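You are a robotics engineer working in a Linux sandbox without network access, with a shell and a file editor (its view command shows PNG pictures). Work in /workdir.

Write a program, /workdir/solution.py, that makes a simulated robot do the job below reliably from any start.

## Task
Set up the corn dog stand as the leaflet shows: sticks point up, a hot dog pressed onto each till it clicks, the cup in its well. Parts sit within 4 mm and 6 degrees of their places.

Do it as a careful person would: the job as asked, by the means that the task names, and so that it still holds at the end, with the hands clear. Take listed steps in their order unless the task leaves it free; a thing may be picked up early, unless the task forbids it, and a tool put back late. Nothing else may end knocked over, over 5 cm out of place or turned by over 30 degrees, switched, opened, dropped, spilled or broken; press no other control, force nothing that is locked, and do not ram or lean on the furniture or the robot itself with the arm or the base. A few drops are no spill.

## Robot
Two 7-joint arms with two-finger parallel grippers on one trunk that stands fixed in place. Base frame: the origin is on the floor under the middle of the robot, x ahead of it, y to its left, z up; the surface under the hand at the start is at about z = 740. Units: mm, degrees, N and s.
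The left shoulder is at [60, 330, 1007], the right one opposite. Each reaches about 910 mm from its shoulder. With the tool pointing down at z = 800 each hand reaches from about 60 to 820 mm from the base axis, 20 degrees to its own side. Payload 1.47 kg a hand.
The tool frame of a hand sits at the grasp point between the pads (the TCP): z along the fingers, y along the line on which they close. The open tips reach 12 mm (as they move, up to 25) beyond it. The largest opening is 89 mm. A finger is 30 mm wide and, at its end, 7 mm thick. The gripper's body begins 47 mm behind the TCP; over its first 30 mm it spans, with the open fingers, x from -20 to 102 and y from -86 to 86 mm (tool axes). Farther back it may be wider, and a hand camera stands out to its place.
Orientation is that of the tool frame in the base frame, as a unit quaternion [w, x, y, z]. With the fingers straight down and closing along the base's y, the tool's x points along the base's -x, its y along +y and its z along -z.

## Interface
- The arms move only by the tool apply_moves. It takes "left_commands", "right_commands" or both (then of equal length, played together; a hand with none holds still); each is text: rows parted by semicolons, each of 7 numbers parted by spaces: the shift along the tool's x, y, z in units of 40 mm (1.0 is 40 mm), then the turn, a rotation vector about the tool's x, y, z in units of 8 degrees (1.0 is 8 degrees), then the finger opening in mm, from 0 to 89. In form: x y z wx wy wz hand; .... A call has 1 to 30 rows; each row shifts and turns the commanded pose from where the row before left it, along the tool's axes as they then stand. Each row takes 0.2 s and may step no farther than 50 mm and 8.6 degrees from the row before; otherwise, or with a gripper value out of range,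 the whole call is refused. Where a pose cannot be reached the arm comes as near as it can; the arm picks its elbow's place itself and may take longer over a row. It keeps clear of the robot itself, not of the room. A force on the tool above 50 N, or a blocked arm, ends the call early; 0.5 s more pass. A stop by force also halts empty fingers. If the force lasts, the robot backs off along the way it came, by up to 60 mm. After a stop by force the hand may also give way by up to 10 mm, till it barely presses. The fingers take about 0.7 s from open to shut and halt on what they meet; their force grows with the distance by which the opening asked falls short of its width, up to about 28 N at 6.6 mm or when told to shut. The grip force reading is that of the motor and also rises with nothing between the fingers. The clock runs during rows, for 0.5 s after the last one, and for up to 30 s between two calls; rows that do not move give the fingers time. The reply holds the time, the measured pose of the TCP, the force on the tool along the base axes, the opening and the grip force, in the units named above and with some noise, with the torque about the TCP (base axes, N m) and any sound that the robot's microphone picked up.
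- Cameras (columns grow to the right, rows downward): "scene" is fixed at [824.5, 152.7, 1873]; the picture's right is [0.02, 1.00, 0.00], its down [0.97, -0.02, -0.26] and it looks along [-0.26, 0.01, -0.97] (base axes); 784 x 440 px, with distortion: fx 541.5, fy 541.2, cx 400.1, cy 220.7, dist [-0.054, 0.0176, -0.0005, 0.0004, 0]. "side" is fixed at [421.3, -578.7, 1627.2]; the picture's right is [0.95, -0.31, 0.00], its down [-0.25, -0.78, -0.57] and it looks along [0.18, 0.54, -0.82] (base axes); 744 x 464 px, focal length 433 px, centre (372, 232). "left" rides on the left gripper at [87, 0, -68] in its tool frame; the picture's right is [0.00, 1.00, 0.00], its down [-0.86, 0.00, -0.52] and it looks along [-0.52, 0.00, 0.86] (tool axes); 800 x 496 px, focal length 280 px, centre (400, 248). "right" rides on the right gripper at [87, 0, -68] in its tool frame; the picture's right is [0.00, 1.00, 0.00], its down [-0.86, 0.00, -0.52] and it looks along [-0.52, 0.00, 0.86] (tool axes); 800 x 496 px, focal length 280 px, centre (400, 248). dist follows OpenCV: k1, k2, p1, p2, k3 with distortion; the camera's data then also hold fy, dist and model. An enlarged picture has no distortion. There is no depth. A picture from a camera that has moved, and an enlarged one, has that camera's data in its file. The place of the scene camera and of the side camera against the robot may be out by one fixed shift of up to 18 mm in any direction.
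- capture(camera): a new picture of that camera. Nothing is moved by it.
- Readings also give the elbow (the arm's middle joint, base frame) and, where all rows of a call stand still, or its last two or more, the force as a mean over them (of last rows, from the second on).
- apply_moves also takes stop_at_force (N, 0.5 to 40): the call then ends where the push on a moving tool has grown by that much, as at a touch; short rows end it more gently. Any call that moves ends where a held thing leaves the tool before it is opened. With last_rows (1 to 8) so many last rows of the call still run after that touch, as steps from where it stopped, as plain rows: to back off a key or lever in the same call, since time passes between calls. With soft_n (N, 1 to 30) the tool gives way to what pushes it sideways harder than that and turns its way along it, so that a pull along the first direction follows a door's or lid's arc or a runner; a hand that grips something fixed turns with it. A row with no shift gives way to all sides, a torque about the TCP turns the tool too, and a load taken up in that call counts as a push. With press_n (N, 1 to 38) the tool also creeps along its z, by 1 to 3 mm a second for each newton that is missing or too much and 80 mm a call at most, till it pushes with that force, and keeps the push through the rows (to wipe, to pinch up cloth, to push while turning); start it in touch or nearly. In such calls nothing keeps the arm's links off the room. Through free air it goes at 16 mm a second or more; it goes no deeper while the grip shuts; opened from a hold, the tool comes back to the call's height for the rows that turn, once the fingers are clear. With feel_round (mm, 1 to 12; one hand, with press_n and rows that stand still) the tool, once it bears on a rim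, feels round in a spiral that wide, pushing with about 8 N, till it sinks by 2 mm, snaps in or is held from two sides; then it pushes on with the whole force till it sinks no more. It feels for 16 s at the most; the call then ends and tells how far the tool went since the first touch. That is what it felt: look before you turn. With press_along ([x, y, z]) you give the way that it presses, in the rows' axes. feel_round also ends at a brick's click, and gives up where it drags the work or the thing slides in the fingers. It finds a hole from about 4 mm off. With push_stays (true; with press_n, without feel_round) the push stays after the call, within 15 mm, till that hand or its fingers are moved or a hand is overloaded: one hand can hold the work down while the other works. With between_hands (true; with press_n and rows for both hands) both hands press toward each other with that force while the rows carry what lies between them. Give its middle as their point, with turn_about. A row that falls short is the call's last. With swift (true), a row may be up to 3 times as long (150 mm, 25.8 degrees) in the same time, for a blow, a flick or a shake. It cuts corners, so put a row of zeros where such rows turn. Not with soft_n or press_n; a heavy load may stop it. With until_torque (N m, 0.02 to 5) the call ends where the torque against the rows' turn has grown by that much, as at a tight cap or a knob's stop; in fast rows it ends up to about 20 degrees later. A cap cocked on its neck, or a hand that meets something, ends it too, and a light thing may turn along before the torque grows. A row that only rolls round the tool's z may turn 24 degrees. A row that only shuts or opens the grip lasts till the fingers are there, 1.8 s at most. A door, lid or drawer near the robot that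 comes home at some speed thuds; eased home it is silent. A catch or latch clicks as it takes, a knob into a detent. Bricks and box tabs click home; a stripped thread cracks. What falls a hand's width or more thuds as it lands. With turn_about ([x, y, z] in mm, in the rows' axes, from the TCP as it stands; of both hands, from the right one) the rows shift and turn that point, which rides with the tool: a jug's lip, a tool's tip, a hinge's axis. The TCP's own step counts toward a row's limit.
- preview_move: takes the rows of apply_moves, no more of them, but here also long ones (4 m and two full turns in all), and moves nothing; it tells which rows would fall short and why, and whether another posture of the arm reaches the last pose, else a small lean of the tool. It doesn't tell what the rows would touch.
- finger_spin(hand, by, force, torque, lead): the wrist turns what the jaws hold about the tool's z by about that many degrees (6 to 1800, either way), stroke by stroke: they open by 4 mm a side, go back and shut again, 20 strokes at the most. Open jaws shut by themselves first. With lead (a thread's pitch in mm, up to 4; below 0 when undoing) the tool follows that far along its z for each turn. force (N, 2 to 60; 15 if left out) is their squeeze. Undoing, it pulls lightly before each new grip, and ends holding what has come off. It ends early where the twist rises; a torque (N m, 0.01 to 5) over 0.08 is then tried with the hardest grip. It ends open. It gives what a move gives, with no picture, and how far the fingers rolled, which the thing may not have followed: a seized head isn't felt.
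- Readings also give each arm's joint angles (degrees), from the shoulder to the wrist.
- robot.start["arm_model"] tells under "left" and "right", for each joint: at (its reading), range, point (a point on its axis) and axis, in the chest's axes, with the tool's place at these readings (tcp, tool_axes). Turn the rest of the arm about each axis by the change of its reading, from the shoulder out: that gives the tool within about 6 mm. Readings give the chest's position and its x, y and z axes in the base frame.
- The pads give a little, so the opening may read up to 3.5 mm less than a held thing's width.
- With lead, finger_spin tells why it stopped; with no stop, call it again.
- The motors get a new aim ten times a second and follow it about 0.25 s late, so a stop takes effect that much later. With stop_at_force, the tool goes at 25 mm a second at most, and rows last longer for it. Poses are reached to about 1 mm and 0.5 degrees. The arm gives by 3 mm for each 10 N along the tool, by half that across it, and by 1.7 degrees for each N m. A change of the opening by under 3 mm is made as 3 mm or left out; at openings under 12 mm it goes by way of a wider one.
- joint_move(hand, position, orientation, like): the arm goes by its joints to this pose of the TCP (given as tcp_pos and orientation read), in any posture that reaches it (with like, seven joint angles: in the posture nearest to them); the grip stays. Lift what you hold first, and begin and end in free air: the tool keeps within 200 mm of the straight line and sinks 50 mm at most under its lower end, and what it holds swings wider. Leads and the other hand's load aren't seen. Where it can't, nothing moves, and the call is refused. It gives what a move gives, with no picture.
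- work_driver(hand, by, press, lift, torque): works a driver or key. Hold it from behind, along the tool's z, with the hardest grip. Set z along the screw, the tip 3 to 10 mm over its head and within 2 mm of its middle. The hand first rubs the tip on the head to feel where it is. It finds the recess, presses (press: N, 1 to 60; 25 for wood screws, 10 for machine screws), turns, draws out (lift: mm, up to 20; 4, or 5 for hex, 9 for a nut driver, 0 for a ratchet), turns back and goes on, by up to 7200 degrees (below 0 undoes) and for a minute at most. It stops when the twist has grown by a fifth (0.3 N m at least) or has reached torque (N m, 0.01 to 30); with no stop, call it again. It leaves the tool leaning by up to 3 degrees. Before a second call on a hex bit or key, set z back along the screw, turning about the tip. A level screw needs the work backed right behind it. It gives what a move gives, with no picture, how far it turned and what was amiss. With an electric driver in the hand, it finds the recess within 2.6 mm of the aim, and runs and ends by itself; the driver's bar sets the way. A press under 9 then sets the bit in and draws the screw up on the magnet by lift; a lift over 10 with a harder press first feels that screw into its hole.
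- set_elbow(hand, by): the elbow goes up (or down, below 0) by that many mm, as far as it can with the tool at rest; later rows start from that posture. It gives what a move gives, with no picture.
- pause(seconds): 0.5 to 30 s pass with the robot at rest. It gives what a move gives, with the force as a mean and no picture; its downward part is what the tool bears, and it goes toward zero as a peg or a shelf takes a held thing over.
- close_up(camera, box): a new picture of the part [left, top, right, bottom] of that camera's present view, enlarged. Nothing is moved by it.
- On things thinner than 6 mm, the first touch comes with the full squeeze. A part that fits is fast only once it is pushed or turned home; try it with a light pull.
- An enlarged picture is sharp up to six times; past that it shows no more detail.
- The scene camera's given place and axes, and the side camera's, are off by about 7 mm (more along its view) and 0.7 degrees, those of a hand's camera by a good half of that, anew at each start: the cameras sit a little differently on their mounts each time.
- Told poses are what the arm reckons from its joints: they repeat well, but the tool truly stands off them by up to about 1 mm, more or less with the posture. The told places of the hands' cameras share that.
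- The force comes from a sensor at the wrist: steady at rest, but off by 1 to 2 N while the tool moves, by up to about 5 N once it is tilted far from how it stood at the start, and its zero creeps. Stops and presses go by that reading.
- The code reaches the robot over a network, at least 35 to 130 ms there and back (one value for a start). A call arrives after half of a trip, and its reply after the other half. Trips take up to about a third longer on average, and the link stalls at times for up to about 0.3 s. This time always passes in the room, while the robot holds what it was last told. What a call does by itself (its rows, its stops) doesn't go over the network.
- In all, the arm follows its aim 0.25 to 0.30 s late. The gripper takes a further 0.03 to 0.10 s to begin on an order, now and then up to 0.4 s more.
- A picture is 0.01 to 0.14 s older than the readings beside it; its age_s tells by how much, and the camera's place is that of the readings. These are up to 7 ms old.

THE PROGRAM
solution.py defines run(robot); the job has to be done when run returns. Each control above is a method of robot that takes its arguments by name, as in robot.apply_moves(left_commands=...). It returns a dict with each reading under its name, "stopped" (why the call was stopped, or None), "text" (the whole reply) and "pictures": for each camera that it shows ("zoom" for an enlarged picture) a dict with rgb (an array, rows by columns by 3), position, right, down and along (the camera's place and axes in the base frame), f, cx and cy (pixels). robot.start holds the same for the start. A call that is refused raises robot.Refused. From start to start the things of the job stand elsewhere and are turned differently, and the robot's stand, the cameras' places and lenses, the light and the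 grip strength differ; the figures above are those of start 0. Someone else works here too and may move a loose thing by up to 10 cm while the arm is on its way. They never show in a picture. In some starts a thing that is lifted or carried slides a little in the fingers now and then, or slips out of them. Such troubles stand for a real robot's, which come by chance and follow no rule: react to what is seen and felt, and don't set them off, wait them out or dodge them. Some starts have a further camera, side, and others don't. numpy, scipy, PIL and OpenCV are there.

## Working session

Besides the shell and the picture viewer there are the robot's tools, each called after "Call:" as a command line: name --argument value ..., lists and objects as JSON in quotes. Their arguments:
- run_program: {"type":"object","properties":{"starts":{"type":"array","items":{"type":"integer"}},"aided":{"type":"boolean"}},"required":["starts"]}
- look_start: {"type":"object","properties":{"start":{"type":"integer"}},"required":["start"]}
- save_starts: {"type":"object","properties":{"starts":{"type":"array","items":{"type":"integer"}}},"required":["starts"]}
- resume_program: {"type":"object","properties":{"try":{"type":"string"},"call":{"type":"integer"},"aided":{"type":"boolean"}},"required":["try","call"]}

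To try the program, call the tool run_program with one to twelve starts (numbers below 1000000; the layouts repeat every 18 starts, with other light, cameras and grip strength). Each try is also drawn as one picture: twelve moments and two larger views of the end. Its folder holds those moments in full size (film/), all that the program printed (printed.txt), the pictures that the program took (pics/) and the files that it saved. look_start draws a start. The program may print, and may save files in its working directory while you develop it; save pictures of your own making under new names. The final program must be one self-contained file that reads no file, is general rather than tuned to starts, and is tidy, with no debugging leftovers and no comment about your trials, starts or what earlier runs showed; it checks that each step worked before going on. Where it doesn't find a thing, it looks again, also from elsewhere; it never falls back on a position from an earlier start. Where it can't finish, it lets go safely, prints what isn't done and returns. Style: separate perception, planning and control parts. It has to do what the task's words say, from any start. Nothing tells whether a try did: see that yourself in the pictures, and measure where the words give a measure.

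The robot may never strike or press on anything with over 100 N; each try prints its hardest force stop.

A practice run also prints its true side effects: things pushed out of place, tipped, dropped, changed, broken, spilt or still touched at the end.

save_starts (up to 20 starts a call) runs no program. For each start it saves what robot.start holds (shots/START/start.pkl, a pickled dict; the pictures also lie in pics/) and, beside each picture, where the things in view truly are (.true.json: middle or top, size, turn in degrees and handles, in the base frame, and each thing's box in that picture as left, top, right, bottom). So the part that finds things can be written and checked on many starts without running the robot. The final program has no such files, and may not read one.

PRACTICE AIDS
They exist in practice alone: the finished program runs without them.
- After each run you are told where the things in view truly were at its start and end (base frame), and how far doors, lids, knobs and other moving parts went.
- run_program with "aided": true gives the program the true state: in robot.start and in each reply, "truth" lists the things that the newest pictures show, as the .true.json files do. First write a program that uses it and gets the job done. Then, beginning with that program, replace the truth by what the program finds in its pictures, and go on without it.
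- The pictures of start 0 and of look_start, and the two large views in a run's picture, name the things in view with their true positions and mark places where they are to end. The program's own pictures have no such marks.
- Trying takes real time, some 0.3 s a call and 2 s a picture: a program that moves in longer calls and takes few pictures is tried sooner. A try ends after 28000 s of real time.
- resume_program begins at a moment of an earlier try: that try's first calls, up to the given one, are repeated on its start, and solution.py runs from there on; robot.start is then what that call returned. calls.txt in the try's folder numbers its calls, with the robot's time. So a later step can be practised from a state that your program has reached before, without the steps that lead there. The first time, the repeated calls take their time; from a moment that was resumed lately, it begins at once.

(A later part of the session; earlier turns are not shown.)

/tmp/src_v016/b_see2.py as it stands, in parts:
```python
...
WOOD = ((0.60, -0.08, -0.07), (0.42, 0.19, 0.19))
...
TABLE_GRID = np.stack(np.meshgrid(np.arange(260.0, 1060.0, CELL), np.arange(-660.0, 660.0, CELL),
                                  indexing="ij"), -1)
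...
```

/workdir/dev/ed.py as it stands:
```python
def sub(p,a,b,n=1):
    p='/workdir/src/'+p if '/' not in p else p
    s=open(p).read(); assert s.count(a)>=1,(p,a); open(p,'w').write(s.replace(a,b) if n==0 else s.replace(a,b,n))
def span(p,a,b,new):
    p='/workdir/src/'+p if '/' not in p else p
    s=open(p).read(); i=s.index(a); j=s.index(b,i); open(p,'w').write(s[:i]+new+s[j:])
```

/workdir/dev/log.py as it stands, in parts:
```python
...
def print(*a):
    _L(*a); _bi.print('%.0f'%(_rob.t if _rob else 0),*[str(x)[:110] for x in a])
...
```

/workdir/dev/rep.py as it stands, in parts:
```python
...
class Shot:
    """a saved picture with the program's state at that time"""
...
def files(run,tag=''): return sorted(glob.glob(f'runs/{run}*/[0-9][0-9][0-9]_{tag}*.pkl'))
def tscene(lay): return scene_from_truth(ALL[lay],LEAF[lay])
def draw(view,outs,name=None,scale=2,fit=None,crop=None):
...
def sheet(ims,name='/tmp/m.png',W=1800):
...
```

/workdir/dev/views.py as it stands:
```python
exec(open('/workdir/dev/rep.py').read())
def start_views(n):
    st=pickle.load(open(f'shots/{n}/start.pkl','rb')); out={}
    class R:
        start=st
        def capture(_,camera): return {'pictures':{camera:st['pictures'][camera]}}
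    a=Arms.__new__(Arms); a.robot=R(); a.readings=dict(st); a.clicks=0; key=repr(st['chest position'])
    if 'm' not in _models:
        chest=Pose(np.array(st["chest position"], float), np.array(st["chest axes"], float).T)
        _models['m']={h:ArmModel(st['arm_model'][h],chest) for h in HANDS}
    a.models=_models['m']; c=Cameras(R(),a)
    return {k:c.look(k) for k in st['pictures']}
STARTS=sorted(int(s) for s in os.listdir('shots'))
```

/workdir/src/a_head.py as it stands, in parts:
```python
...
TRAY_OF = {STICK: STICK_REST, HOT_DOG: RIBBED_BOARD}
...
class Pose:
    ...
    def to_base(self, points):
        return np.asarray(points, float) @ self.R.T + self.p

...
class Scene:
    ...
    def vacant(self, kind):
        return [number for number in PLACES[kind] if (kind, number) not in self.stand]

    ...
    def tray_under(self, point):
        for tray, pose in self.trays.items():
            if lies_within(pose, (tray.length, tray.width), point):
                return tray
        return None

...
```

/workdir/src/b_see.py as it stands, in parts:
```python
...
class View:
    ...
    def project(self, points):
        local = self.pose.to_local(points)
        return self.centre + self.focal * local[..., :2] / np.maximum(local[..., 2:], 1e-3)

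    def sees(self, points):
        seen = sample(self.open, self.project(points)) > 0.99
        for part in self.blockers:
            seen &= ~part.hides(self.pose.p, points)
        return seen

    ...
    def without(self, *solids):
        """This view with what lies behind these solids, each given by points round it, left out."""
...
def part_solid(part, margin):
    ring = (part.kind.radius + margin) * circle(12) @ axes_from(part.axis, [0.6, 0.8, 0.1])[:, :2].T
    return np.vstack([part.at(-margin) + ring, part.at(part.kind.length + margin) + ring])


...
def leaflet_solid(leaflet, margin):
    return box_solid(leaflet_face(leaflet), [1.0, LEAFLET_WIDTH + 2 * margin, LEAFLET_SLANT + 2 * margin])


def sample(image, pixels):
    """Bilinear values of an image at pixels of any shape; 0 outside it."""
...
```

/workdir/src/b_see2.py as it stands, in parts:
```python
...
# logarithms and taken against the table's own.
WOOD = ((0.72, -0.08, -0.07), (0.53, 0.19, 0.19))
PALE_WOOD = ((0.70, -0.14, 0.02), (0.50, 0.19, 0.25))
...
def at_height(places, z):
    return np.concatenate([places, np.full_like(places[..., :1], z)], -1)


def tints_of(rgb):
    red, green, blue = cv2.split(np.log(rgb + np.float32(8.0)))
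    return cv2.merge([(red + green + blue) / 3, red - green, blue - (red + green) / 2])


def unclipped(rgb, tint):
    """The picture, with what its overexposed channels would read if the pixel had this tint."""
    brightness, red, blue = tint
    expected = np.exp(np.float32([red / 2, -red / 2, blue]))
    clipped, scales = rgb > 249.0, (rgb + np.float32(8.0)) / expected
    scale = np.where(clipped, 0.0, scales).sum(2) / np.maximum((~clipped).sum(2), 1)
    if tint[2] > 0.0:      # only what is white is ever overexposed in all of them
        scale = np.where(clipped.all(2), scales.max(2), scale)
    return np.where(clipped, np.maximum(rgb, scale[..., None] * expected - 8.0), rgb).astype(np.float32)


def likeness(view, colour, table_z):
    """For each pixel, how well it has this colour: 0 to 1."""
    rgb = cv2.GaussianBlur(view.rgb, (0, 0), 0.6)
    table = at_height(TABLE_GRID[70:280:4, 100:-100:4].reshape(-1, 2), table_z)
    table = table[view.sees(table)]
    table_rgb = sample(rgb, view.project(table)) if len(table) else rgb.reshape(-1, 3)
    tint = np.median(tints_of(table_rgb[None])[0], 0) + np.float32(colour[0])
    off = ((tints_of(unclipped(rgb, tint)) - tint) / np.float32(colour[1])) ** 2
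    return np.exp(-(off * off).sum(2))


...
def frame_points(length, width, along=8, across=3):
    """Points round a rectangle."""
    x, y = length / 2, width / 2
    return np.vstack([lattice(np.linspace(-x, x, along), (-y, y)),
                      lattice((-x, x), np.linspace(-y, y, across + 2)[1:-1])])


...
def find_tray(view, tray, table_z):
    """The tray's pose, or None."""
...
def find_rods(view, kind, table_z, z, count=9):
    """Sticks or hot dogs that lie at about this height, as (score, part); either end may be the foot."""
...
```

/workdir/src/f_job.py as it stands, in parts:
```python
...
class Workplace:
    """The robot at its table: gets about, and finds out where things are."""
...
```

```bash
cd /workdir && cat src/d_plan2.py
```

```text
# In the order of preference: how far the fingers lean toward a part's foot (degrees), and how far
# from its foot they hold it.
LEANS = {STICK: (40, 32, 47, 24, 16, 9), HOT_DOG: (40, 32, 47, 24, 16, 9), CUP: (60, 70, 50, 40, 80, 30, 20, 90, 10)}
GRIP_DISTANCES = {STICK: (95, 85, 75), HOT_DOG: (72, 62, 80)}
ENGAGEMENT = {STICK: HOLE_DEPTH, HOT_DOG: STICK.length - HOLE_DEPTH - HOT_DOG_RISE, CUP: WELL_DEPTH}
# Ways to let the camera see the block past a held part: the fingers' least lean, and a step back and aside.
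PEEKS = {STICK: [(40, 0, 0)], HOT_DOG: [(40, 90, 30), (52, 55, 30), (65, 20, 30)], CUP: [(40, 0, 0)]}
SLIDE = {STICK: 15.0, HOT_DOG: 10.0, CUP: 35.0}      # room left under a carried part, for it may slide down
SHOVE_TURNS = np.radians([(tilt, yaw, roll) for tilt in (0, 5, 10, 18, 36, 52)
                          for yaw in range(0, 360, 45 if tilt else 360) for roll in (0, 90, 180, 270)])
VIEW_AXES = [turn(UP * yaw) @ turn([0.0, np.pi - tilt, 0.0]) @ turn(UP * roll)
             for tilt in np.radians([8, 22, 36, 50, 62, 74]) for yaw in np.radians(np.arange(0, 360, 20))
             for roll in np.radians(np.arange(0, 360, 45))]


@dataclass
class Stroke:
    """A run of straight tool moves, and the posture in which to begin it."""
    cost: float
    poses: list
    posture: np.ndarray
    load: Part = None       # the part in the tool frame


def grasp_pose(part, approach, lean, distance, depth):
    """The tool across the part, leaning so that its fingers and its camera face the part's foot.

    The part's axis crosses the tool's at that distance from the foot and that depth beyond the TCP.
    """
    z_axis = np.cos(lean) * approach - np.sin(lean) * part.axis
    axes = axes_from(z_axis, -np.cos(lean) * part.axis - np.sin(lean) * approach)
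    return Pose(part.at(distance) - depth * z_axis, axes)


def pose_for(load, goal, direction):
    """The tool pose that brings the held part to the goal, with the fingers facing that way."""
    in_tool = axes_from(load.axis, np.cross([0.0, 1.0, 0.0], load.axis))
    axes = axes_from(goal.axis, direction) @ in_tool.T
    return Pose(goal.foot - axes @ load.foot, axes)


def facing(tool):
    """The level way in which the fingers of a tool face that holds an upright part."""
    way = unit(np.cross(UP, tool.R[:, 1]))
    return way * np.sign(way @ (tool.R[:, 2] - tool.R[:, 0]))


def lean_of(load):
    """How far the fingers lean toward the foot of the part that they hold."""
    return angle_between(load.axis, UP) - np.pi / 2


def between(start, end, count):
    return [start.shifted(share * (end.p - start.p)) for share in np.linspace(0, 1, count)]


def shortfall(value, wanted):
    return max(1.0 - float(value) / wanted, 0.0)


def cramped(room):
    """The cost of working with so little room round the hand."""
    return 5.0 * shortfall(room, 7.0) ** 2 + 1.5 * shortfall(room, 22.0)


class Planner:
    """Chooses grasps, ways of setting a part in, and paths between them."""

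    HOVER = 60.0            # from where a grasp is approached
    TOUCH_DOWN = 3.5        # how much lower the fingers are sent where they have to feel for the ground
    LIFT = 60.0
    BACK_OFF = 55.0

    def __init__(self, scene, models, posture_of):
        self.scene, self.models, self.posture_of = scene, models, posture_of
        self.shunned = {hand: [] for hand in HANDS}

    # ---- postures -----------------------------------------------------------------

    def shun(self, hand, posture):
        """Plan without this posture for as long as the other arm stands as it does now."""
        self.shunned[hand].append((posture, self.posture_of(other_hand(hand))))

    def _body_clearance(self, hand, postures, obstacles, opening=40.0, load=None):
        """The least gap of the arm to the room, and of arm and hand to the rest of the robot."""
        model, other = self.models[hand], other_hand(hand)
        links, link_radii = model.link_balls(postures)
        gap = obstacles.clearance(links[:, 3:], link_radii[3:])
        for shunned, beside in self.shunned[hand]:
            if np.abs(beside - self.posture_of(other)).max() < 0.1:
                gap = np.minimum(gap, 3.0 * (np.degrees(np.abs(postures - shunned).max(1)) - 8.0))
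        centres, radii = loaded_hand_balls(opening, load)
        bulky = (radii > 15) | (np.arange(len(radii)) % 6 == 0)
        centres, radii = centres[bulky], radii[bulky]
        tcp, axes, _, _ = model.forward(postures)
        gripper = tcp[:, None] + centres @ axes.transpose(0, 2, 1)
        their_links, their_radii = self.models[other].link_balls(self.posture_of(other))
        their_hand = self.models[other].pose(self.posture_of(other)).to_base([[0, 0, -30], [30, 0, -110]])
        theirs = np.vstack([their_links[0], their_hand])
        their_radii = np.append(their_radii, [90.0, 90.0])

        def gaps(a, a_radii, b, b_radii):
            distance = np.linalg.norm(a[:, :, None] - b[:, None], axis=3)
            return (distance - a_radii[:, None] - b_radii).min((1, 2))

        moving, moving_radii = np.hstack([links[:, 3:], gripper]), np.append(link_radii[3:], radii)
        return np.minimum.reduce([gap, gaps(moving, moving_radii, theirs[None], their_radii) - ARMS_APART,
                                  gaps(gripper, radii, links[:, :8], link_radii[:8]),
                                  gaps(links[:, 8:], link_radii[8:], links[:, :3], link_radii[:3])])

    def best_stroke(self, hand, options, obstacles, near=None, limit=24):
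        """Of (cost, poses, load) options, the cheapest that the arm can follow; None if none."""
        model = self.models[hand]
        options = [(cost + max(map(model.overreach, poses)), poses, load) for cost, poses, load in options]
        options = sorted((option for option in options if option[0] < np.inf), key=lambda option: option[0])
        near = self.posture_of(hand) if near is None else near
        best = None
        for first in range(0, len(options), limit):
            batch = options[first:first + limit]
            if best and best.cost <= batch[0][0] + 0.5:
                break
            seeds = np.stack([np.vstack([near, model.seeds(poses[0], 13)]) for _, poses, _ in batch])
            count = seeds.shape[1]
            postures = seeds.reshape(-1, 7)
            worst, path = np.zeros(len(postures)), []
            for step in range(len(batch[0][1])):
                tcp = np.repeat([poses[step].p for _, poses, _ in batch], count, 0)
                axes = np.repeat([poses[step].R for _, poses, _ in batch], count, 0)
                postures, reached = model.solve(tcp, axes, postures, 10 if path else 25)
                reached &= self._body_clearance(hand, postures, obstacles) > 5.0
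                if path:
                    reached &= np.abs(postures - path[-1]).max(1) < np.radians(45)
                worst = np.maximum(worst, np.where(reached, model.strain(postures), np.inf))
                path.append(postures)
            costs = (np.repeat([cost for cost, _, _ in batch], count) + worst
                     + 0.04 * ((path[0] - near) ** 2).sum(1))
            index = int(np.argmin(costs))
            if costs[index] < (best.cost if best else np.inf):
                _, poses, load = batch[index // count]
                best = Stroke(costs[index], poses, path[0][index], load)
        return best

    # ---- looking ------------------------------------------------------------------

    def viewpoint(self, hand, mount, target, distance, cost_of):
        """A stroke to where the hand's camera sees the target; cost_of rates a pose of the camera."""
        to_tool, options = mount.inverse(), []
        for stretch, axes in itertools.product((1.0, 1.25), VIEW_AXES):
            camera = Pose(target - stretch * distance * (axes[:, 2] - 0.15 * axes[:, 1]), axes)
            tool = camera @ to_tool
            if not self.models[hand].overreach(tool):
                options.append((cost_of(camera) + 3.0 * (stretch - 1.0), [tool], None))
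        options = sorted(options, key=lambda option: option[0])[:500]
        obstacles = Obstacles(self.scene)
        gaps = obstacles.hand_clearance([poses[0] for _, poses, _ in options], 89.0) if options else []
        return self.best_stroke(hand, [option for option, gap in zip(options, gaps) if gap > 35.0], obstacles)

    # ---- moving a part to its goal ------------------------------------------------

    def transfer(self, hand, part, goal):
        """The stroke that takes the part so that it can be set down, with the cost of both; None if none."""
        best = None
        for rank, options in enumerate(self.grasps(part, anyhow=goal is None)):
            if best and best.cost < 0.25 * rank + 1.0:
                break
            take = self.best_stroke(hand, options, Obstacles(self.scene))
            if down := take and self.set_down(hand, take.load, goal, [part], take.posture):
                take.cost += 0.25 * rank + down.cost
                best = take if not best or take.cost < best.cost else best
        return best

    def grasps(self, part, anyhow):
        """Batches of ways to take the part, the best first; anyhow, a rod may be held at any place and lean."""
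        kind = part.kind
        if kind is CUP:
            return (self.cup_options(part, lean) for lean in np.radians(LEANS[CUP]))
        if not anyhow:
            return (self.take_options(part, part, lean, GRIP_DISTANCES[kind]) for lean in np.radians(LEANS[kind]))
        distances = kind.length * (0.5 + np.array([0.0, 0.13, -0.13, 0.26, -0.26, 0.39, -0.39]))
        return (self.take_options(part, faced, lean, distances)
                for lean in np.radians([30, 0, 55]) for faced in (part, part.reversed()))

    def set_down(self, hand, load, goal, without=(), near=None):
        """A stroke [near, above, down, away] that brings the held part to its goal.

        With no goal it brings it to a free place from which it is easily taken again.
        """
        obstacles = Obstacles(self.scene, without)
        if goal:
            options = self.seat_options(load, goal, obstacles)
        elif load.kind is CUP:
            options = [(cost + extra, poses, load) for extra, spot in self.free_spots(obstacles)
                       for cost, poses, _ in self.seat_options(load, Part(CUP, spot, UP), obstacles)]
        else:
            options = self.notch_options(load, obstacles)
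        return self.best_stroke(hand, options, obstacles, near)

    def top_press(self, hand, part):
        """A stroke [near, above, touch] by which the shut fingertips' lower edge comes down on a part's head."""
        obstacles, options = Obstacles(self.scene, without=[part]), []
        for lean, direction in itertools.product(np.radians([75, 60, 45]), self._directions()):
            axes = grasp_pose(part, direction, lean, 0.0, 0.0).R
            touch = Pose(part.head - axes @ [13.0, 0.0, finger_reach(0.0)], axes)
            above = touch.shifted(20.0 * UP)
            near = above.shifted(-110.0 * np.cos(lean) * direction)
            room = obstacles.hand_clearance([near, above, touch.shifted(-6.0 * UP)], 0.0).min()
            if room > 1.5:
                options.append((np.cos(lean) + cramped(room), [near, above, touch], None))
        return self.best_stroke(hand, options, obstacles)

    def _directions(self):
        """Level ways for the fingers to face."""
        return [self.scene.block.R @ heading(yaw) for yaw in np.radians(np.arange(0, 360, 10))]

    def take_options(self, part, faced, lean, distances):
        """Ways to take a lying part, leaning toward the foot of faced: (cost, [hover, grasp, lifted], load)."""
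        obstacles, kind = Obstacles(self.scene, without=[part]), part.kind
        down = unit(part.axis * part.axis[2] - UP)
        side = np.cross(part.axis, down)
        tip = finger_reach(kind.opening)
        overlaps = np.array([13.5, 12.0, 10.5, 9.0, 7.5, 6.0] + [4.5, 3.0, 1.8] * bool(lean == 0))
        corner = 15.0 * np.sin(lean) - 3.5 * (np.sin(lean) + np.cos(lean) - 1)
        depths = tip - (overlaps - corner) / np.cos(lean)
        options = []
        for roll in np.radians([0, -8, 8, -16, 16, -24, 24, -32, 32, -40, 40]):
            approach = np.cos(roll) * down + np.sin(roll) * side
            for preference, distance in enumerate(distances):
                poses = [grasp_pose(faced, approach, lean, distance, depth) for depth in depths]
                gaps = obstacles.hand_clearance(poses, kind.opening)
                fitting = np.flatnonzero((gaps >= np.minimum(2.4, 0.35 * overlaps)) & (depths < tip + 1))
                if not len(fitting):
                    continue
                grasp, overlap = poses[fitting[0]], overlaps[fitting[0]]
                hover, lifted = grasp.shifted(-self.HOVER * approach), grasp.shifted(self.LIFT * UP)
                way_in = obstacles.hand_clearance(between(grasp, hover, 6), kind.opening)
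                way_out = obstacles.hand_clearance(between(grasp, lifted, 6), 2 * kind.radius)
                if min(way_in.min(), way_out.min()) < min(way_in[0], 2.0) - 0.1:
                    continue
                room = min(way_in[3:].min(), way_out[3:].min())
                cost = (0.15 * preference + 3.0 * roll ** 2 + 5.0 * shortfall(overlap, 13.0) ** 2
                        + 3.0 * shortfall(room, 16.0))
                felt = grasp.shifted(self.TOUCH_DOWN * approach * (overlap < 4.0))
                options.append((float(cost), [hover, felt, lifted], part.moved(grasp.inverse())))
        return options

    def cup_options(self, cup, lean):
        """Ways to take the standing cup near its rim."""
        obstacles, options = Obstacles(self.scene, without=[cup]), []
        for yaw in np.radians(np.arange(0, 360, 15)):
            grasp = grasp_pose(cup, heading(yaw), lean, CUP.length - 28.0, 2.0)
            hover, lifted = grasp.shifted(self.HOVER * UP), grasp.shifted(self.LIFT * UP)
            room = obstacles.hand_clearance(between(grasp, hover, 3), 89.0).min()
            if room > 4.0:
                options.append((3.0 * shortfall(room, 25.0), [hover, grasp, lifted], cup.moved(grasp.inverse())))
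        return options

    def seat_options(self, load, goal, obstacles):
        """Ways to lower the held part onto its goal: (cost, [near, above, seated, away], load)."""
        kind, block, options = load.kind, self.scene.block, []
        for direction in self._directions():
            seated = pose_for(load, goal, direction)
            above = seated.shifted((ENGAGEMENT[kind] + 20.0) * UP)
            away = seated.shifted(self.BACK_OFF * (UP if kind is CUP else unit(0.35 * UP - direction)))
            room = min(obstacles.hand_clearance(between(seated, above, 4), 2 * kind.radius).min(),
                       obstacles.hand_clearance(between(seated, away, 4), kind.opening).min())
            if room < 1.5:
                continue
            left = np.cross(UP, direction)
            hidden_by_row = kind is HOT_DOG and abs(direction @ block.R[:, 1]) < 0.3
            for lean, back, aside in PEEKS[kind]:
                pitch = max(np.radians(lean) - lean_of(load), 0.0)
                shift = np.copysign(aside, left @ (block.p - goal.foot)) * left - back * direction
                near = Pose(above.p + shift + SLIDE[kind] * UP, turn(pitch * left) @ above.R)
                way_in = obstacles.hand_clearance(between(above, near, 4), 2 * kind.radius, load)
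                if way_in.min() > min(room, 10.0, way_in[0]) - 1.0:
                    cost = cramped(room) + 0.7 * hidden_by_row + 0.3 * pitch
                    options.append((cost, [near, above, seated, away], load))
        return options

    def surely_table(self):
        """The outline round the things on the table."""
        scene = self.scene
        corners = [box_solid(pose, [tray.length, tray.width, 0.0]) for tray, pose in scene.trays.items()]
        corners += [box_solid(scene.block, BLOCK_SIZE), box_solid(scene.leaflet, [0.0, LEAFLET_WIDTH, 0.0])]
        return cv2.convexHull(np.vstack(corners)[:, :2].astype(np.float32))

    def free_spots(self, obstacles):
        """Places for the cup between the other things, near the robot's middle: (cost, place)."""
        scene, surely_table, spots = self.scene, self.surely_table(), []
        for spot in at_height(TABLE_GRID[::10, ::10].reshape(-1, 2), scene.table_z):
            if cv2.pointPolygonTest(surely_table, tuple(spot[:2]), True) > CUP.radius + 5.0:
                room = obstacles.distances(spot + np.outer([5.0, 70.0, 130.0], UP)).min()
                if room > CUP.radius + 20.0:
                    cost = np.linalg.norm(spot[:2] - [520.0, 0.0]) / 150 + 2.0 * shortfall(room, 110.0)
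                    spots.append((float(cost), spot))
        return sorted(spots, key=lambda spot: spot[0])[:4]

    def notch_options(self, load, obstacles):
        """Ways to lay the held rod into a free notch of its tray."""
        kind, tray = load.kind, TRAY_OF[load.kind]
        pose, options = self.scene.trays[tray], []
        for offset, way in itertools.product(NOTCH_OFFSETS, (1, -1)):
            middle, axis = pose.to_base([offset, 0.0, tray.part_height]), way * pose.R[:, 1]
            goal = Part(kind, middle - axis * kind.length / 2, axis)
            if any(np.linalg.norm(other.at(np.linspace(0, other.kind.length, 16))[:, None] - part_balls(goal)[0],
                                  axis=2).min() < 25.0 for other in obstacles.parts):
                continue
            for drop in (0.0, 3.0, 6.0, 10.0, 15.0):
                down = pose_for(load, goal, -UP).shifted(drop * UP)
                above = down.shifted(self.LIFT * UP)
                if obstacles.hand_clearance(between(down, above, 6), kind.opening).min() > 0.5:
                    options.append((drop / 4, [above, above, down, above], load))
                    break
        return options

    # ---- freeing a rod that can't be taken where it lies ---------------------------

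    def escapes(self, rod):
        """Level shifts that bring the rod to where a hand can take it, the shortest first."""
        scene, obstacles = self.scene, Obstacles(self.scene, without=[rod])
        along, (centres, radii) = unit(level(rod.axis)), part_balls(rod)
        ways = [sign * way for way in (np.cross(UP, along), along) for sign in (1, -1)]
        nearest = min(rod.middle[0], self.surely_table()[:, 0, 0].min() + 15.0)      # to the table's edge
        for length, way in itertools.product((25.0, 50.0, 85.0, 120.0, 155.0, 200.0, 260.0), ways):
            swept = centres + np.multiply.outer(np.linspace(0.0, length, 20), way)[:, None]
            gaps = obstacles.clearance(swept, radii)
            moved = Part(rod.kind, rod.foot + length * way, rod.axis)
            if gaps.min() < min(gaps[0], 0.0) - 1.5 or moved.middle[0] < nearest:
                continue
            if gaps[-1] > 3.0:      # nothing bears it there
                height = scene.resting_height(rod.kind, moved.middle)
                moved = Part(rod.kind, level(moved.foot) + height * UP, along)
            then = replace(scene, loose=[moved if part is rod else part for part in scene.loose])
            if any(Planner(then, self.models, self.posture_of).transfer(hand, moved, None) for hand in HANDS):
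                yield length * way

    def shove(self, hand, rod, shift):
        """A stroke [hover, behind, pushed, lifted] by which the shut fingertips push the rod by this shift."""
        obstacles = Obstacles(self.scene, without=[rod])
        around_rod = Obstacles(Scene(table_z=self.scene.table_z - 50.0, loose=[rod]))
        way, (centres, radii), radius, options = unit(shift), hand_balls(0.0), rod.kind.radius, []
        contact = rod.middle - np.round(way @ rod.axis) * rod.axis * rod.kind.length / 2
        sideways, tips_z = np.cross(UP, way), contact[2] - min(radius - 1.0, 6.0)
        for tilt, yaw, roll in SHOVE_TURNS:
            axes = turn(UP * (bearing(way) + yaw)) @ turn([0.0, np.pi - tilt, 0.0]) @ turn(UP * roll)
            bottoms = centres @ axes[2] - radii
            edge = centres[bottoms < bottoms.min() + 0.8 * radius] @ axes.T
            centred = Pose(level(contact - edge.mean(0)) + (tips_z - bottoms.min()) * UP, axes)
            half = np.ptp(edge @ sideways) / 2 + 2.0
            for aside in half * np.array([0.0, 0.5, -0.5, 0.8, -0.8, 1.0, -1.0]):
                tries = [centred.shifted(aside * sideways - back * way) for back in np.arange(0.0, 46.0, 3.0)]
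                behind = tries[np.argmax(around_rod.hand_clearance(tries, 0.0) > 3.0)]
                pushed = behind.shifted(shift + 4.0 * way)
                hover, lifted = behind.shifted(-self.HOVER * axes[:, 2]), pushed.shifted(-self.HOVER * axes[:, 2])
                course = between(hover, behind, 4) + between(behind, pushed, 8) + between(pushed, lifted, 4)
                if (behind is not tries[0]
                        and obstacles.hand_clearance([pose.shifted(2.0 * UP) for pose in course], 0.0).min() > 1.2):
                    options.append((tilt + abs(aside / half) + 2.0 / half, [hover, behind, pushed, lifted], None))
                    break
        return self.best_stroke(hand, options, obstacles)

    # ---- paths --------------------------------------------------------------------

    def way_out(self, hand, pose, posture, opening, load):
        """The stroke straight out of a tight place; None if the hand has room there, or no such way."""
        obstacles, back, strokes = Obstacles(self.scene), -pose.R[:, 2], []
        room = obstacles.hand_clearance([pose], opening, load)[0]
        if room > TRANSIT_CLEARANCE / 2:
            return None
        for direction in [UP, back, unit(UP + back), *(unit(UP + heading(yaw)) for yaw in np.arange(8) * np.pi / 4)]:
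            poses = between(pose, pose.shifted(210.0 * direction), 36)
            gaps = obstacles.hand_clearance(poses, opening, load)
            end = np.argmax(gaps > 2 * TRANSIT_CLEARANCE)
            postures, reached = self.models[hand].solve(poses[end].p, pose.R, posture)
            if end and reached[0] and gaps[:end].min() > min(room, 3.0) - 0.5:
                strokes.append(Stroke(end, [poses[end]], postures[0]))
        return min(strokes, key=lambda stroke: stroke.cost, default=None)

    def path(self, hand, goal, opening, load=None):
        """Postures through which the arm gets to the goal posture in the clear; None if none."""
        model, start = self.models[hand], self.posture_of(hand)
        obstacles = Obstacles(self.scene)
        nodes = [start, goal, *self._detours(model, start), *self._detours(model, goal)]
        nodes += self._detours(model, (start + goal) / 2)
        nodes = np.array(nodes)
        room = np.minimum(self._gaps(hand, nodes, obstacles, opening, load), TRANSIT_CLEARANCE + 4)
        usable = [i for i in range(len(nodes)) if i < 2 or room[i] > TRANSIT_CLEARANCE]
        lengths = np.linalg.norm(nodes[:, None] - nodes, axis=2) + 0.4
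        routes = [[0, 1]] + [[0, i, 1] for i in usable[2:]]
        routes += [[0, i, j, 1] for i in usable[2:] for j in usable[2:] if i != j]
        routes.sort(key=lambda route: sum(lengths[i, j] for i, j in zip(route, route[1:])))
        verdicts = {}
        for route in routes:
            legs = list(zip(route, route[1:]))
            if not all(verdicts.get(leg, True) for leg in legs):
                continue
            for i, j in legs:
                if (i, j) not in verdicts:
                    verdicts[i, j] = self._leg_is_clear(hand, nodes[i], nodes[j], room[i], room[j],
                                                        obstacles, opening, load)
                if not verdicts[i, j]:
                    break
            else:
                return [step for i, j in legs for step in self._short_legs(model, nodes[i], nodes[j], load)]
        return None

    @staticmethod
    def _detours(model, posture):
        """Postures that hold the tool higher, or drawn back, from where this one holds it."""
        pose = model.pose(posture)
        back, home = -pose.R[:, 2], unit((model.points[0] - pose.p) * [1, 1, 0])
        shifts = np.array([60 * UP, 130 * UP, 210 * UP, 300 * UP, 80 * back, 80 * back + 110 * UP,
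                           120 * home + 120 * UP, 200 * home + 240 * UP])
        found, reached = model.solve(pose.p + shifts, pose.R, np.tile(posture, (len(shifts), 1)))
        return list(found[reached])

    def _gaps(self, hand, postures, obstacles, opening, load):
        tcp, axes, _, _ = self.models[hand].forward(postures)
        poses = [Pose(p, R) for p, R in zip(tcp, axes)]
        return np.minimum(obstacles.hand_clearance(poses, opening, load),
                          self._body_clearance(hand, postures, obstacles, opening, load))

    def _leg_is_clear(self, hand, start, end, start_room, end_room, obstacles, opening, load):
        count = int(np.abs(end - start).sum() / np.radians(2.5)) + 4
        postures = np.linspace(start, end, count)
        tcp = self.models[hand].forward(postures)[0]
        from_start = np.linalg.norm(tcp - tcp[0], axis=1)
        from_end = np.linalg.norm(tcp - tcp[-1], axis=1)
        wanted = TRANSIT_CLEARANCE + 0.1 * np.minimum(from_start, from_end).clip(0, 150)
        for room, distance in ((start_room, from_start), (end_room, from_end)):     # less round a tight end
            wanted = np.minimum(wanted, room - 2.0 - 0.15 * max(room, 0.0) + 0.1 * (distance - 25.0).clip(0))
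        return all((self._gaps(hand, postures[part], obstacles, opening, load) >= wanted[part]).all()
                   for part in (slice(None, None, 6), slice(None)))

    def _short_legs(self, model, start, end, load):
        """Split a leg until the tool keeps near the direct way, as a joint move asks."""
        tcp, axes, _, _ = model.forward(np.linspace(start, end, 21))
        bulge = np.linalg.norm(tcp - np.linspace(tcp[0], tcp[-1], 21), axis=1).max()
        sag = min(tcp[0, 2], tcp[-1, 2]) - tcp[:, 2].min()
        turns = Rotation.from_matrix(axes[0].T @ axes)
        direct = Rotation.from_rotvec(np.linspace(np.zeros(3), turns[-1].as_rotvec(), 21))
        wobble = (direct.inv() * turns).magnitude().max()
        if bulge < 140.0 and sag < 30.0 and (load is None or wobble < np.radians(4.5)):
            return [end]
        middle = (start + end) / 2
        return self._short_legs(model, start, middle, load) + self._short_legs(model, middle, end, load)
```

```bash
cd /workdir && cat > /tmp/a.py <<'E'
exec(open('/workdir/dev/views.py').read())
np.set_printoptions(precision=2)
ims=[]
C=[(start_views(n)['left'],n%18) for n in (1,277)]
for f in ('019_start104/004_calibrate','019_start104/006_calibrate','019_start106/014_overviews','017_start54/003_calibrate'):
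    s=Shot('','runs/'+f+'.pkl'); C.append((s.view,s.lay))
for v,lay in C:
    sc=tscene(lay); rgb=cv2.GaussianBlur(v.rgb,(0,0),0.6)
    table = at_height(TABLE_GRID[70:280:4, 100:-100:4].reshape(-1, 2), 740.); table=table[v.sees(table)]
    trgb=sample(rgb,v.project(table)); t=np.median(tints_of(trgb[None])[0],0)
    P=sc.block.to_base(at_height(frame_points(346,86),0)); P=P[v.sees(P)]; b=sample(rgb,v.project(P))
    u=unclipped(b[None],t+np.float32(WOOD[0]))
    print(np.median(trgb,0),np.median(b,0),np.percentile(tints_of(u)[0]-t,[10,50,90],axis=0).T.tolist().__repr__()[:0],np.percentile(tints_of(u)[0]-t,[10,50,90],axis=0).T.ravel())
    if len(ims)<8 and lay not in (1,277%18):
        ims.append(draw(v,[],scale=1)); ims.append(cv2.cvtColor((likeness(v,WOOD,740.)*255).astype(np.uint8),cv2.COLOR_GRAY2RGB))
sheet([cv2.resize(i,None,fx=.7,fy=.7) for i in ims],W=1140)
E
OMP_NUM_THREADS=1 python /tmp/a.py
```

```text
[152.17 110.95  81.36] [164.79 128.09  92.41]  [-0.04  0.09  0.65 -0.28 -0.09  0.04 -0.1  -0.01  0.18]
[146.75 104.96  78.03] [244.26 223.57 163.95]  [ 0.57  0.63  0.67 -0.25 -0.22 -0.18 -0.02  0.08  0.16]
[167.58 124.66  91.48] [244.79 232.42 172.05]  [ 0.07  0.52  0.61 -0.3  -0.21 -0.01 -0.15  0.08  0.23]
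[146.98 106.98  78.92] [235.12 231.61 178.7 ]  [ 0.37  0.65  0.7  -0.3  -0.26 -0.05 -0.14  0.15  0.24]
[223.25 160.71 122.98] [254.87 254.56 252.44]  [ 0.42  0.42  0.65 -0.31 -0.31 -0.08 -0.07  0.38  0.39]
[103.58  76.23  57.53] [100.11  70.2   49.05]  [-0.2  -0.1   0.73 -0.07  0.01  0.08 -0.19 -0.05  0.04]
```

View /tmp/m.png

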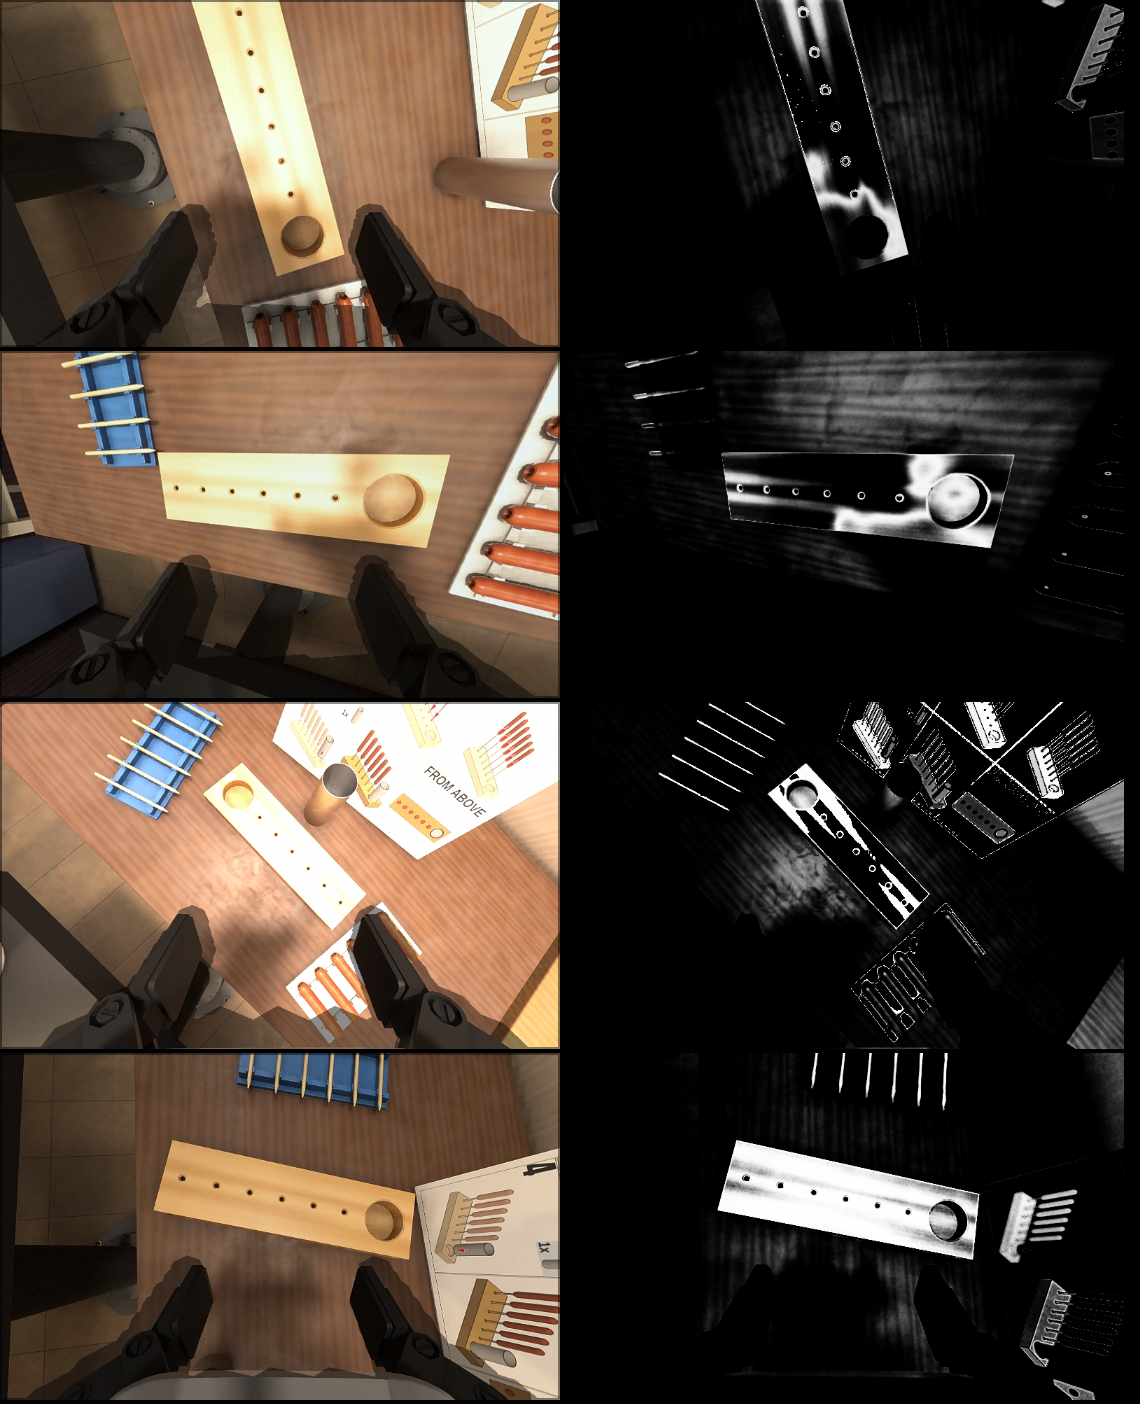

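```bash
cd /workdir && cat src/b_see.py
```

```text
# ======================================================================================
# Perception: pictures, outlines fitted to their edges, and the search for things
# ======================================================================================

def told_pose(picture):
    """Where the camera is said to be: axes right, down, along."""
    axes = np.column_stack([picture["right"], picture["down"], picture["along"]])
    return Pose(np.array(picture["position"], float), Rotation.from_matrix(axes).as_matrix())


class View:
    """A picture with the pinhole camera that took it."""

    def __init__(self, picture, pose):
        self.pose = pose
        self.focal = np.array([picture["f"], picture.get("fy", picture["f"])], float)
        self.centre = np.array([picture["cx"], picture["cy"]], float) - 0.5
        rgb = np.ascontiguousarray(picture["rgb"])
        if np.any(picture.get("dist", 0)):
            lens = np.diag([*self.focal, 1.0])
            lens[:2, 2] = self.centre
            rgb = cv2.undistort(rgb, lens, np.array(picture["dist"], float))
        self.rgb = rgb.astype(np.float32)
        self.open = np.zeros(rgb.shape[:2], np.float32)     # 1 where nothing of the robot is in the way
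        self.open[3:-3, 3:-3] = 1.0
        self.blockers = ()

    def project(self, points):
        local = self.pose.to_local(points)
        return self.centre + self.focal * local[..., :2] / np.maximum(local[..., 2:], 1e-3)

    def sees(self, points):
        seen = sample(self.open, self.project(points)) > 0.99
        for part in self.blockers:
            seen &= ~part.hides(self.pose.p, points)
        return seen

    def posed(self, pose):
        """This view, as taken from that pose."""
        view = copy.copy(self)
        view.pose = pose
        return view

    def among(self, parts):
        """This view, with these parts hiding what lies behind them."""
        view = copy.copy(self)
        view.blockers = parts
        return view

    def without(self, *solids):
        """This view with what lies behind these solids, each given by points round it, left out."""
        view = copy.copy(self)
        view.open = self.open.copy()
        for points in solids:
            if self.pose.to_local(points)[:, 2].min() > 2.0:
                hull = cv2.convexHull(np.rint(self.project(points).clip(-1e4, 1e4)).astype(np.int32))
                cv2.fillConvexPoly(view.open, hull, 0.0)
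        return view


def ball_solids(centres, radii):
    directions = unit([d for d in itertools.product((-1, 0, 1), repeat=3) if any(d)])
    return centres[:, None] + 1.04 * radii[:, None, None] * directions


def part_solid(part, margin):
    ring = (part.kind.radius + margin) * circle(12) @ axes_from(part.axis, [0.6, 0.8, 0.1])[:, :2].T
    return np.vstack([part.at(-margin) + ring, part.at(part.kind.length + margin) + ring])


def box_solid(pose, size):
    return pose.to_base(np.array(list(itertools.product((-0.5, 0.5), repeat=3))) * size)


def leaflet_solid(leaflet, margin):
    return box_solid(leaflet_face(leaflet), [1.0, LEAFLET_WIDTH + 2 * margin, LEAFLET_SLANT + 2 * margin])


def sample(image, pixels):
    """Bilinear values of an image at pixels of any shape; 0 outside it."""
    flat = np.asarray(pixels, np.float32).reshape(-1, 2).clip(-1e4, 1e4)
    count = len(flat)
    grid = np.resize(flat, (count // 4096 + 1, min(count + 1, 4096), 2))
    values = cv2.remap(image, grid, None, cv2.INTER_LINEAR)
    return values.reshape(-1, *image.shape[2:])[:count].reshape(np.shape(pixels)[:-1] + image.shape[2:])


def circle(count):
    angles = np.linspace(0.0, 2 * np.pi, count, endpoint=False)
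    return np.column_stack([np.cos(angles), np.sin(angles)])


# ---- outlines: what the edges of a thing look like from an eye ------------------------

@dataclass
class Outline:
    """Points on visible edges, the edges' directions there, and which of the points show."""
    points: np.ndarray
    tangents: np.ndarray
    shown: np.ndarray

    @staticmethod
    def join(*outlines):
        return Outline(np.vstack([o.points for o in outlines]), np.vstack([o.tangents for o in outlines]),
                       np.concatenate([o.shown for o in outlines]))

    def moved(self, pose):
        return Outline(pose.to_base(self.points), self.tangents @ pose.R.T, self.shown)


def straight_edges(corners, spacing):
    edges = []
    for start, end in zip(corners, corners[1:]):
        points = np.linspace(start, end, int(np.linalg.norm(end - start) / spacing))[1:-1]
        edges.append(Outline(points, np.tile(unit(end - start), (len(points), 1)), np.ones(len(points), bool)))
    return Outline.join(*edges)


def rectangle_outline(length, width, z):
    corners = np.array([[1, 1, 0], [-1, 1, 0], [-1, -1, 0], [1, -1, 0], [1, 1, 0]])
    return straight_edges(corners * [length / 2, width / 2, 0] + z * UP, 5.0)


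def finger_outline(opening):
    """The silhouette of the open fingertips for the hand's own camera, in the tool frame."""
    corners = np.array([[-14.5, 0, -28], [-14.5, 0, -1.5], [14.5, 0, -1.4], [14.5, 7.8, -1.2], [14.5, 7.8, -16]])
    corners += [0.0, opening / 2, finger_reach(opening)]
    return Outline.join(*(straight_edges(corners * [1, side, 1], 1.3) for side in (1, -1)))


def ring_outline(centre, radius, count):
    spokes = np.column_stack([circle(count), np.zeros(count)])
    return Outline(centre + radius * spokes, np.cross(UP, spokes), np.ones(count, bool))


def block_outline(block, eye, holes):
    """The edges of the block's top, of its well and of these holes."""
    eye = block.to_local(eye)
    edges = [rectangle_outline(*BLOCK_SIZE[:2], 0.0)]
    for offset, radius, count in [(WELL_OFFSET, WELL_RADIUS, 36), *((HOLE_OFFSETS[n], HOLE_RADIUS, 12) for n in holes)]:
        mouth = np.array([offset, 0.0, 0.0])
        throat = ring_outline(mouth - CHAMFER * UP, radius, count)
        exits = throat.points + (eye - throat.points) * CHAMFER / (eye[2] + CHAMFER)
        throat.shown = np.linalg.norm(exits - mouth, axis=1) < radius + CHAMFER - 0.3
        edges.append(throat)
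    return Outline.join(*edges).moved(block)


def tray_outline(tray, pose, with_rails):
    """The edges of the tray's plate, and those of its rails."""
    rail = rectangle_outline(tray.length, RAIL_WIDTH, tray.rail_floor)
    rails = [rail.moved(flat_pose(0.0, way * tray.rail_offset, 0.0, 0.0)) for way in (1, -1) if with_rails]
    return Outline.join(rectangle_outline(tray.length, tray.width, tray.plate), *rails).moved(pose)


def side_outline(part, eye, distances):
    """Both sides of a part, at these distances from its foot."""
    offset = eye - part.foot
    toward = offset - part.axis * (offset @ part.axis)
    cosine = min(part.kind.radius / np.linalg.norm(toward), 1.0)
    toward, side = cosine * unit(toward), np.sqrt(1 - cosine ** 2) * unit(np.cross(part.axis, toward))
    radii = part.girth * part.kind.radius_at(distances)[:, None]
    points = np.vstack([part.at(distances) + radii * (toward + way * side) for way in (1, -1)])
    return Outline(points, np.tile(part.axis, (len(points), 1)), np.ones(len(points), bool))


def end_outline(part, eye, way, count=11):
    """The silhouette round the part's foot (way -1) or head (way 1)."""
    ray = unit((part.head if way > 0 else part.foot) - eye)
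    side = unit(np.cross(part.axis, ray))
    angles = np.linspace(-1.15, 1.15, count)[:, None]
    normals = way * np.cos(angles) * np.cross(ray, side) + np.sin(angles) * side
    along = normals @ part.axis
    spokes = normals - along[:, None] * part.axis
    across = np.maximum(np.linalg.norm(spokes, axis=1), 1e-6)
    distances, radii = (np.array(part.kind.profile) * [1.0, part.girth]).T
    outermost = np.argmax(np.outer(along, distances) + np.outer(across, radii), 1)
    points = part.at(distances[outermost]) + spokes * (radii[outermost] / across)[:, None]
    return Outline(points, np.cross(normals, ray), np.ones(count, bool))


# ---- fitting an outline to the edges in pictures --------------------------------------

EDGE_CONTRAST = 2.0        # grey levels per pixel that count as an edge


def in_picture(view, outline):
    """The outline's pixels, its normals there, and which of its points can be seen."""
    pixels = view.project(outline.points)
    planes = np.cross(outline.tangents, outline.points - view.pose.p) @ view.pose.R
    return pixels, unit(planes[:, :2] + 1e-9), outline.shown & view.sees(outline.points)


def nearest_edges(view, pixels, normals, reach):
    """Along each normal, how far off the best edge within reach lies, and its contrast."""
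    offsets = np.arange(-reach - 2.5, reach + 2.6, 0.5)
    lines = pixels[:, None] + offsets[:, None] * normals[:, None]
    beside = (normals[:, ::-1] * [1, -1])[:, None]
    colours = sum(sample(view.rgb, lines + step * beside) for step in (-1.0, 0.0, 1.0)) / 3
    slope = 2 * np.sqrt((ndimage.gaussian_filter1d(colours, 1.6, 1, order=1) ** 2).mean(2))
    before, here, after = slope[:, 4:-6], slope[:, 5:-5], slope[:, 6:-4]
    offsets = offsets[5:-5]
    merit = here * np.exp(-(offsets / reach) ** 2) * ((here > before) & (here >= after))
    best = np.arange(len(pixels)), merit.argmax(1)
    bend = np.minimum(before - 2 * here + after, -1e-6)[best]
    offset = offsets[best[1]] + np.clip(0.25 * (before - after)[best] / bend, -0.25, 0.25)
    return offset, here[best] * (merit[best] > 0)


@dataclass
class Fit:
    values: np.ndarray
    seen: np.ndarray        # for each view and each point of the outline: could it be seen
    matched: np.ndarray     # and does an edge run through it

    def support(self, which=slice(None), unseen=0.0):
        """The share of these points that lie on an edge; the given value if hardly any can be seen."""
        count = self.seen[:, which].sum()
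        return self.matched[:, which].sum() / count if count > 3 else unseen

    def merit(self):
        return 2 * self.matched.sum() - self.seen.sum()


def fit_outline(views, outline_of, spread, reaches, start=None):
    """The values for which outline_of(values, view) runs along the pictures' edges.

    The values are expected to be 0 give or take spread; edges are sought within each reach (pixels)
    in turn.
    """
    spread = np.asarray(spread, float)
    values = np.zeros(len(spread)) if start is None else np.array(start, float)

    def pixels_at(trial):
        return np.vstack([view.project(outline_of(trial, view).points) for view in views])

    for reach in reaches:
        found = []
        for view in views:
            pixels, normals, seen = in_picture(view, outline_of(values, view))
            found.append((pixels, normals, seen, *nearest_edges(view, pixels, normals, reach)))
        pixels, normals, seen, offsets, contrast = (np.concatenate(column) for column in zip(*found))
        steps = np.diag(spread * 1e-3)
        slopes = np.column_stack([((pixels_at(values + step) - pixels) * normals).sum(1) for step in steps]) * 1e3
        trust = seen * np.clip(contrast / EDGE_CONTRAST - 0.5, 0.0, 1.0)
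        change, misfit = np.zeros(len(spread)), offsets
        for tolerance in np.geomspace(reach, max(0.5, reach / 6), 6):
            weights = trust / (1 + (misfit / tolerance) ** 2) ** 2
            normal = slopes.T @ (weights[:, None] * slopes) + np.eye(len(spread))
            change = np.linalg.solve(normal, slopes.T @ (weights * offsets) - values / spread)
            misfit = offsets - slopes @ change
        values = values + change * spread
    slack = 1.0 if len(views) == 1 else 1.5      # views from different postures agree a little less
    matched = seen & (contrast > EDGE_CONTRAST) & (np.abs(misfit) < slack)
    return Fit(values, seen.reshape(len(views), -1), matched.reshape(len(views), -1))


def likeliest(views, outline_of, guesses, count, reach=3.0):
    """Of the guesses at the values, those with the most outline points that have an edge within reach."""
    def evidence(values):
        total = 0.0
        for view in views:
            pixels, normals, seen = in_picture(view, outline_of(values, view))
            contrast = nearest_edges(view, pixels, normals, reach)[1]
            total += (np.clip(contrast / EDGE_CONTRAST - 1.0, -1.0, 1.0) * seen).sum()
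        return total

    return sorted(guesses, key=evidence, reverse=True)[:count]


def nudge(values):
    """The small motion with this shift and this rotation vector."""
    return Pose(np.asarray(values[:3], float), turn(values[3:6]))


def slid(pose, values):
    """The level pose shifted along its own x, y and z and turned about its z."""
    return pose @ flat_pose(*values[:4])
```

```bash
cd /workdir && cat > /tmp/rods.py <<'E'
exec(open('/workdir/dev/views.py').read())
out={}
for f in files('01[6-9]','rods_on_tray')+files('02','rods_on_tray'):
    s=Shot('',f); sc=s.scene
    kind=min(TRAY_OF,key=lambda k:np.linalg.norm(s.view.project(sc.trays[TRAY_OF[k]].p)-[400,248])); 
    w=Workplace.__new__(Workplace); w.scene=sc
    view=s.view.without(leaflet_solid(sc.leaflet,10.0),*[part_solid(p,4.0) for p in sc.stand.values()])
    R=find_rods(view,kind,sc.table_z,sc.table_z+18.0); t=find_tray(view,TRAY_OF[kind],sc.table_z)
    on=[sco for sco,r in R if sc.tray_under(r.middle) is TRAY_OF[kind]]; off=[sco for sco,r in R if sc.tray_under(r.middle) is not TRAY_OF[kind]]
    out[f[5:-17]]=(kind.name,len(sc.vacant(kind)),np.round(on,2).tolist(),np.round(off,2).tolist(),DBG[0])
pickle.dump(out,open(sys.argv[1],'wb'))
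for k in ('stick','hot dog'):
    L=[v for v in out.values() if v[0]==k and v[1]==6 and len(v[2])>=6]
    print(k,len(L),'of',sum(v[0]==k and v[1]==6 for v in out.values()),'6th',np.round(np.percentile([v[2][5] for v in L],[0,5,50]),2).tolist(),'others',np.round(np.percentile([max(v[2][6:]+v[3]+[0]) for v in L],[50,90,100]),2).tolist(),'tray',np.round(np.percentile([v[4] for v in out.values() if v[0]==k],[0,5,50]),2).tolist())
E
OMP_NUM_THREADS=1 python /tmp/rods.py /tmp/r0.pkl
cat > /tmp/e.py <<'E'
exec(open('/workdir/dev/ed.py').read())
sub('b_see2.py','WOOD = ((0.72, -0.08, -0.07), (0.53, 0.19, 0.19))','WOOD = ((0.68, -0.10, -0.04), (0.49, 0.21, 0.22))')
span('b_see2.py','def unclipped','def likeness','''def unclipped(rgb, tint, is_light):
    """The picture, with what its overexposed channels would read if the pixel had this tint."""
    _, red, blue = tint
    expected = np.exp(np.float32([red / 2, -red / 2, blue]))
    clipped, scales = rgb > 228.0, (rgb + np.float32(8.0)) / expected
    scale = np.where(clipped, 0.0, scales).sum(2) / np.maximum((~clipped).sum(2), 1)
    if is_light:      # only light things are ever overexposed in all channels
        scale = np.where(clipped.all(2), scales.max(2), scale)
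    return np.where(clipped, np.maximum(rgb, scale[..., None] * expected - 8.0), rgb).astype(np.float32)


''')
sub('b_see2.py','unclipped(rgb, tint)) - tint)','unclipped(rgb, tint, colour[0][0] > 0.5)) - tint)')
E
python /tmp/e.py; OMP_NUM_THREADS=1 python /tmp/rods.py /tmp/r1.pkl
```

```text
stick 39 of 45 6th [0.15, 0.15, 0.84] others [0.2, 0.33, 0.99] tray [0.89, 0.91, 0.96]
hot dog 39 of 43 6th [0.2, 0.27, 0.95] others [0.15, 0.28, 0.85] tray [0.65, 0.69, 0.9]
stick 39 of 45 6th [0.15, 0.15, 0.84] others [0.2, 0.33, 0.99] tray [0.89, 0.91, 0.96]
hot dog 39 of 43 6th [0.2, 0.27, 0.95] others [0.0, 0.28, 0.85] tray [0.68, 0.7, 0.9]
```

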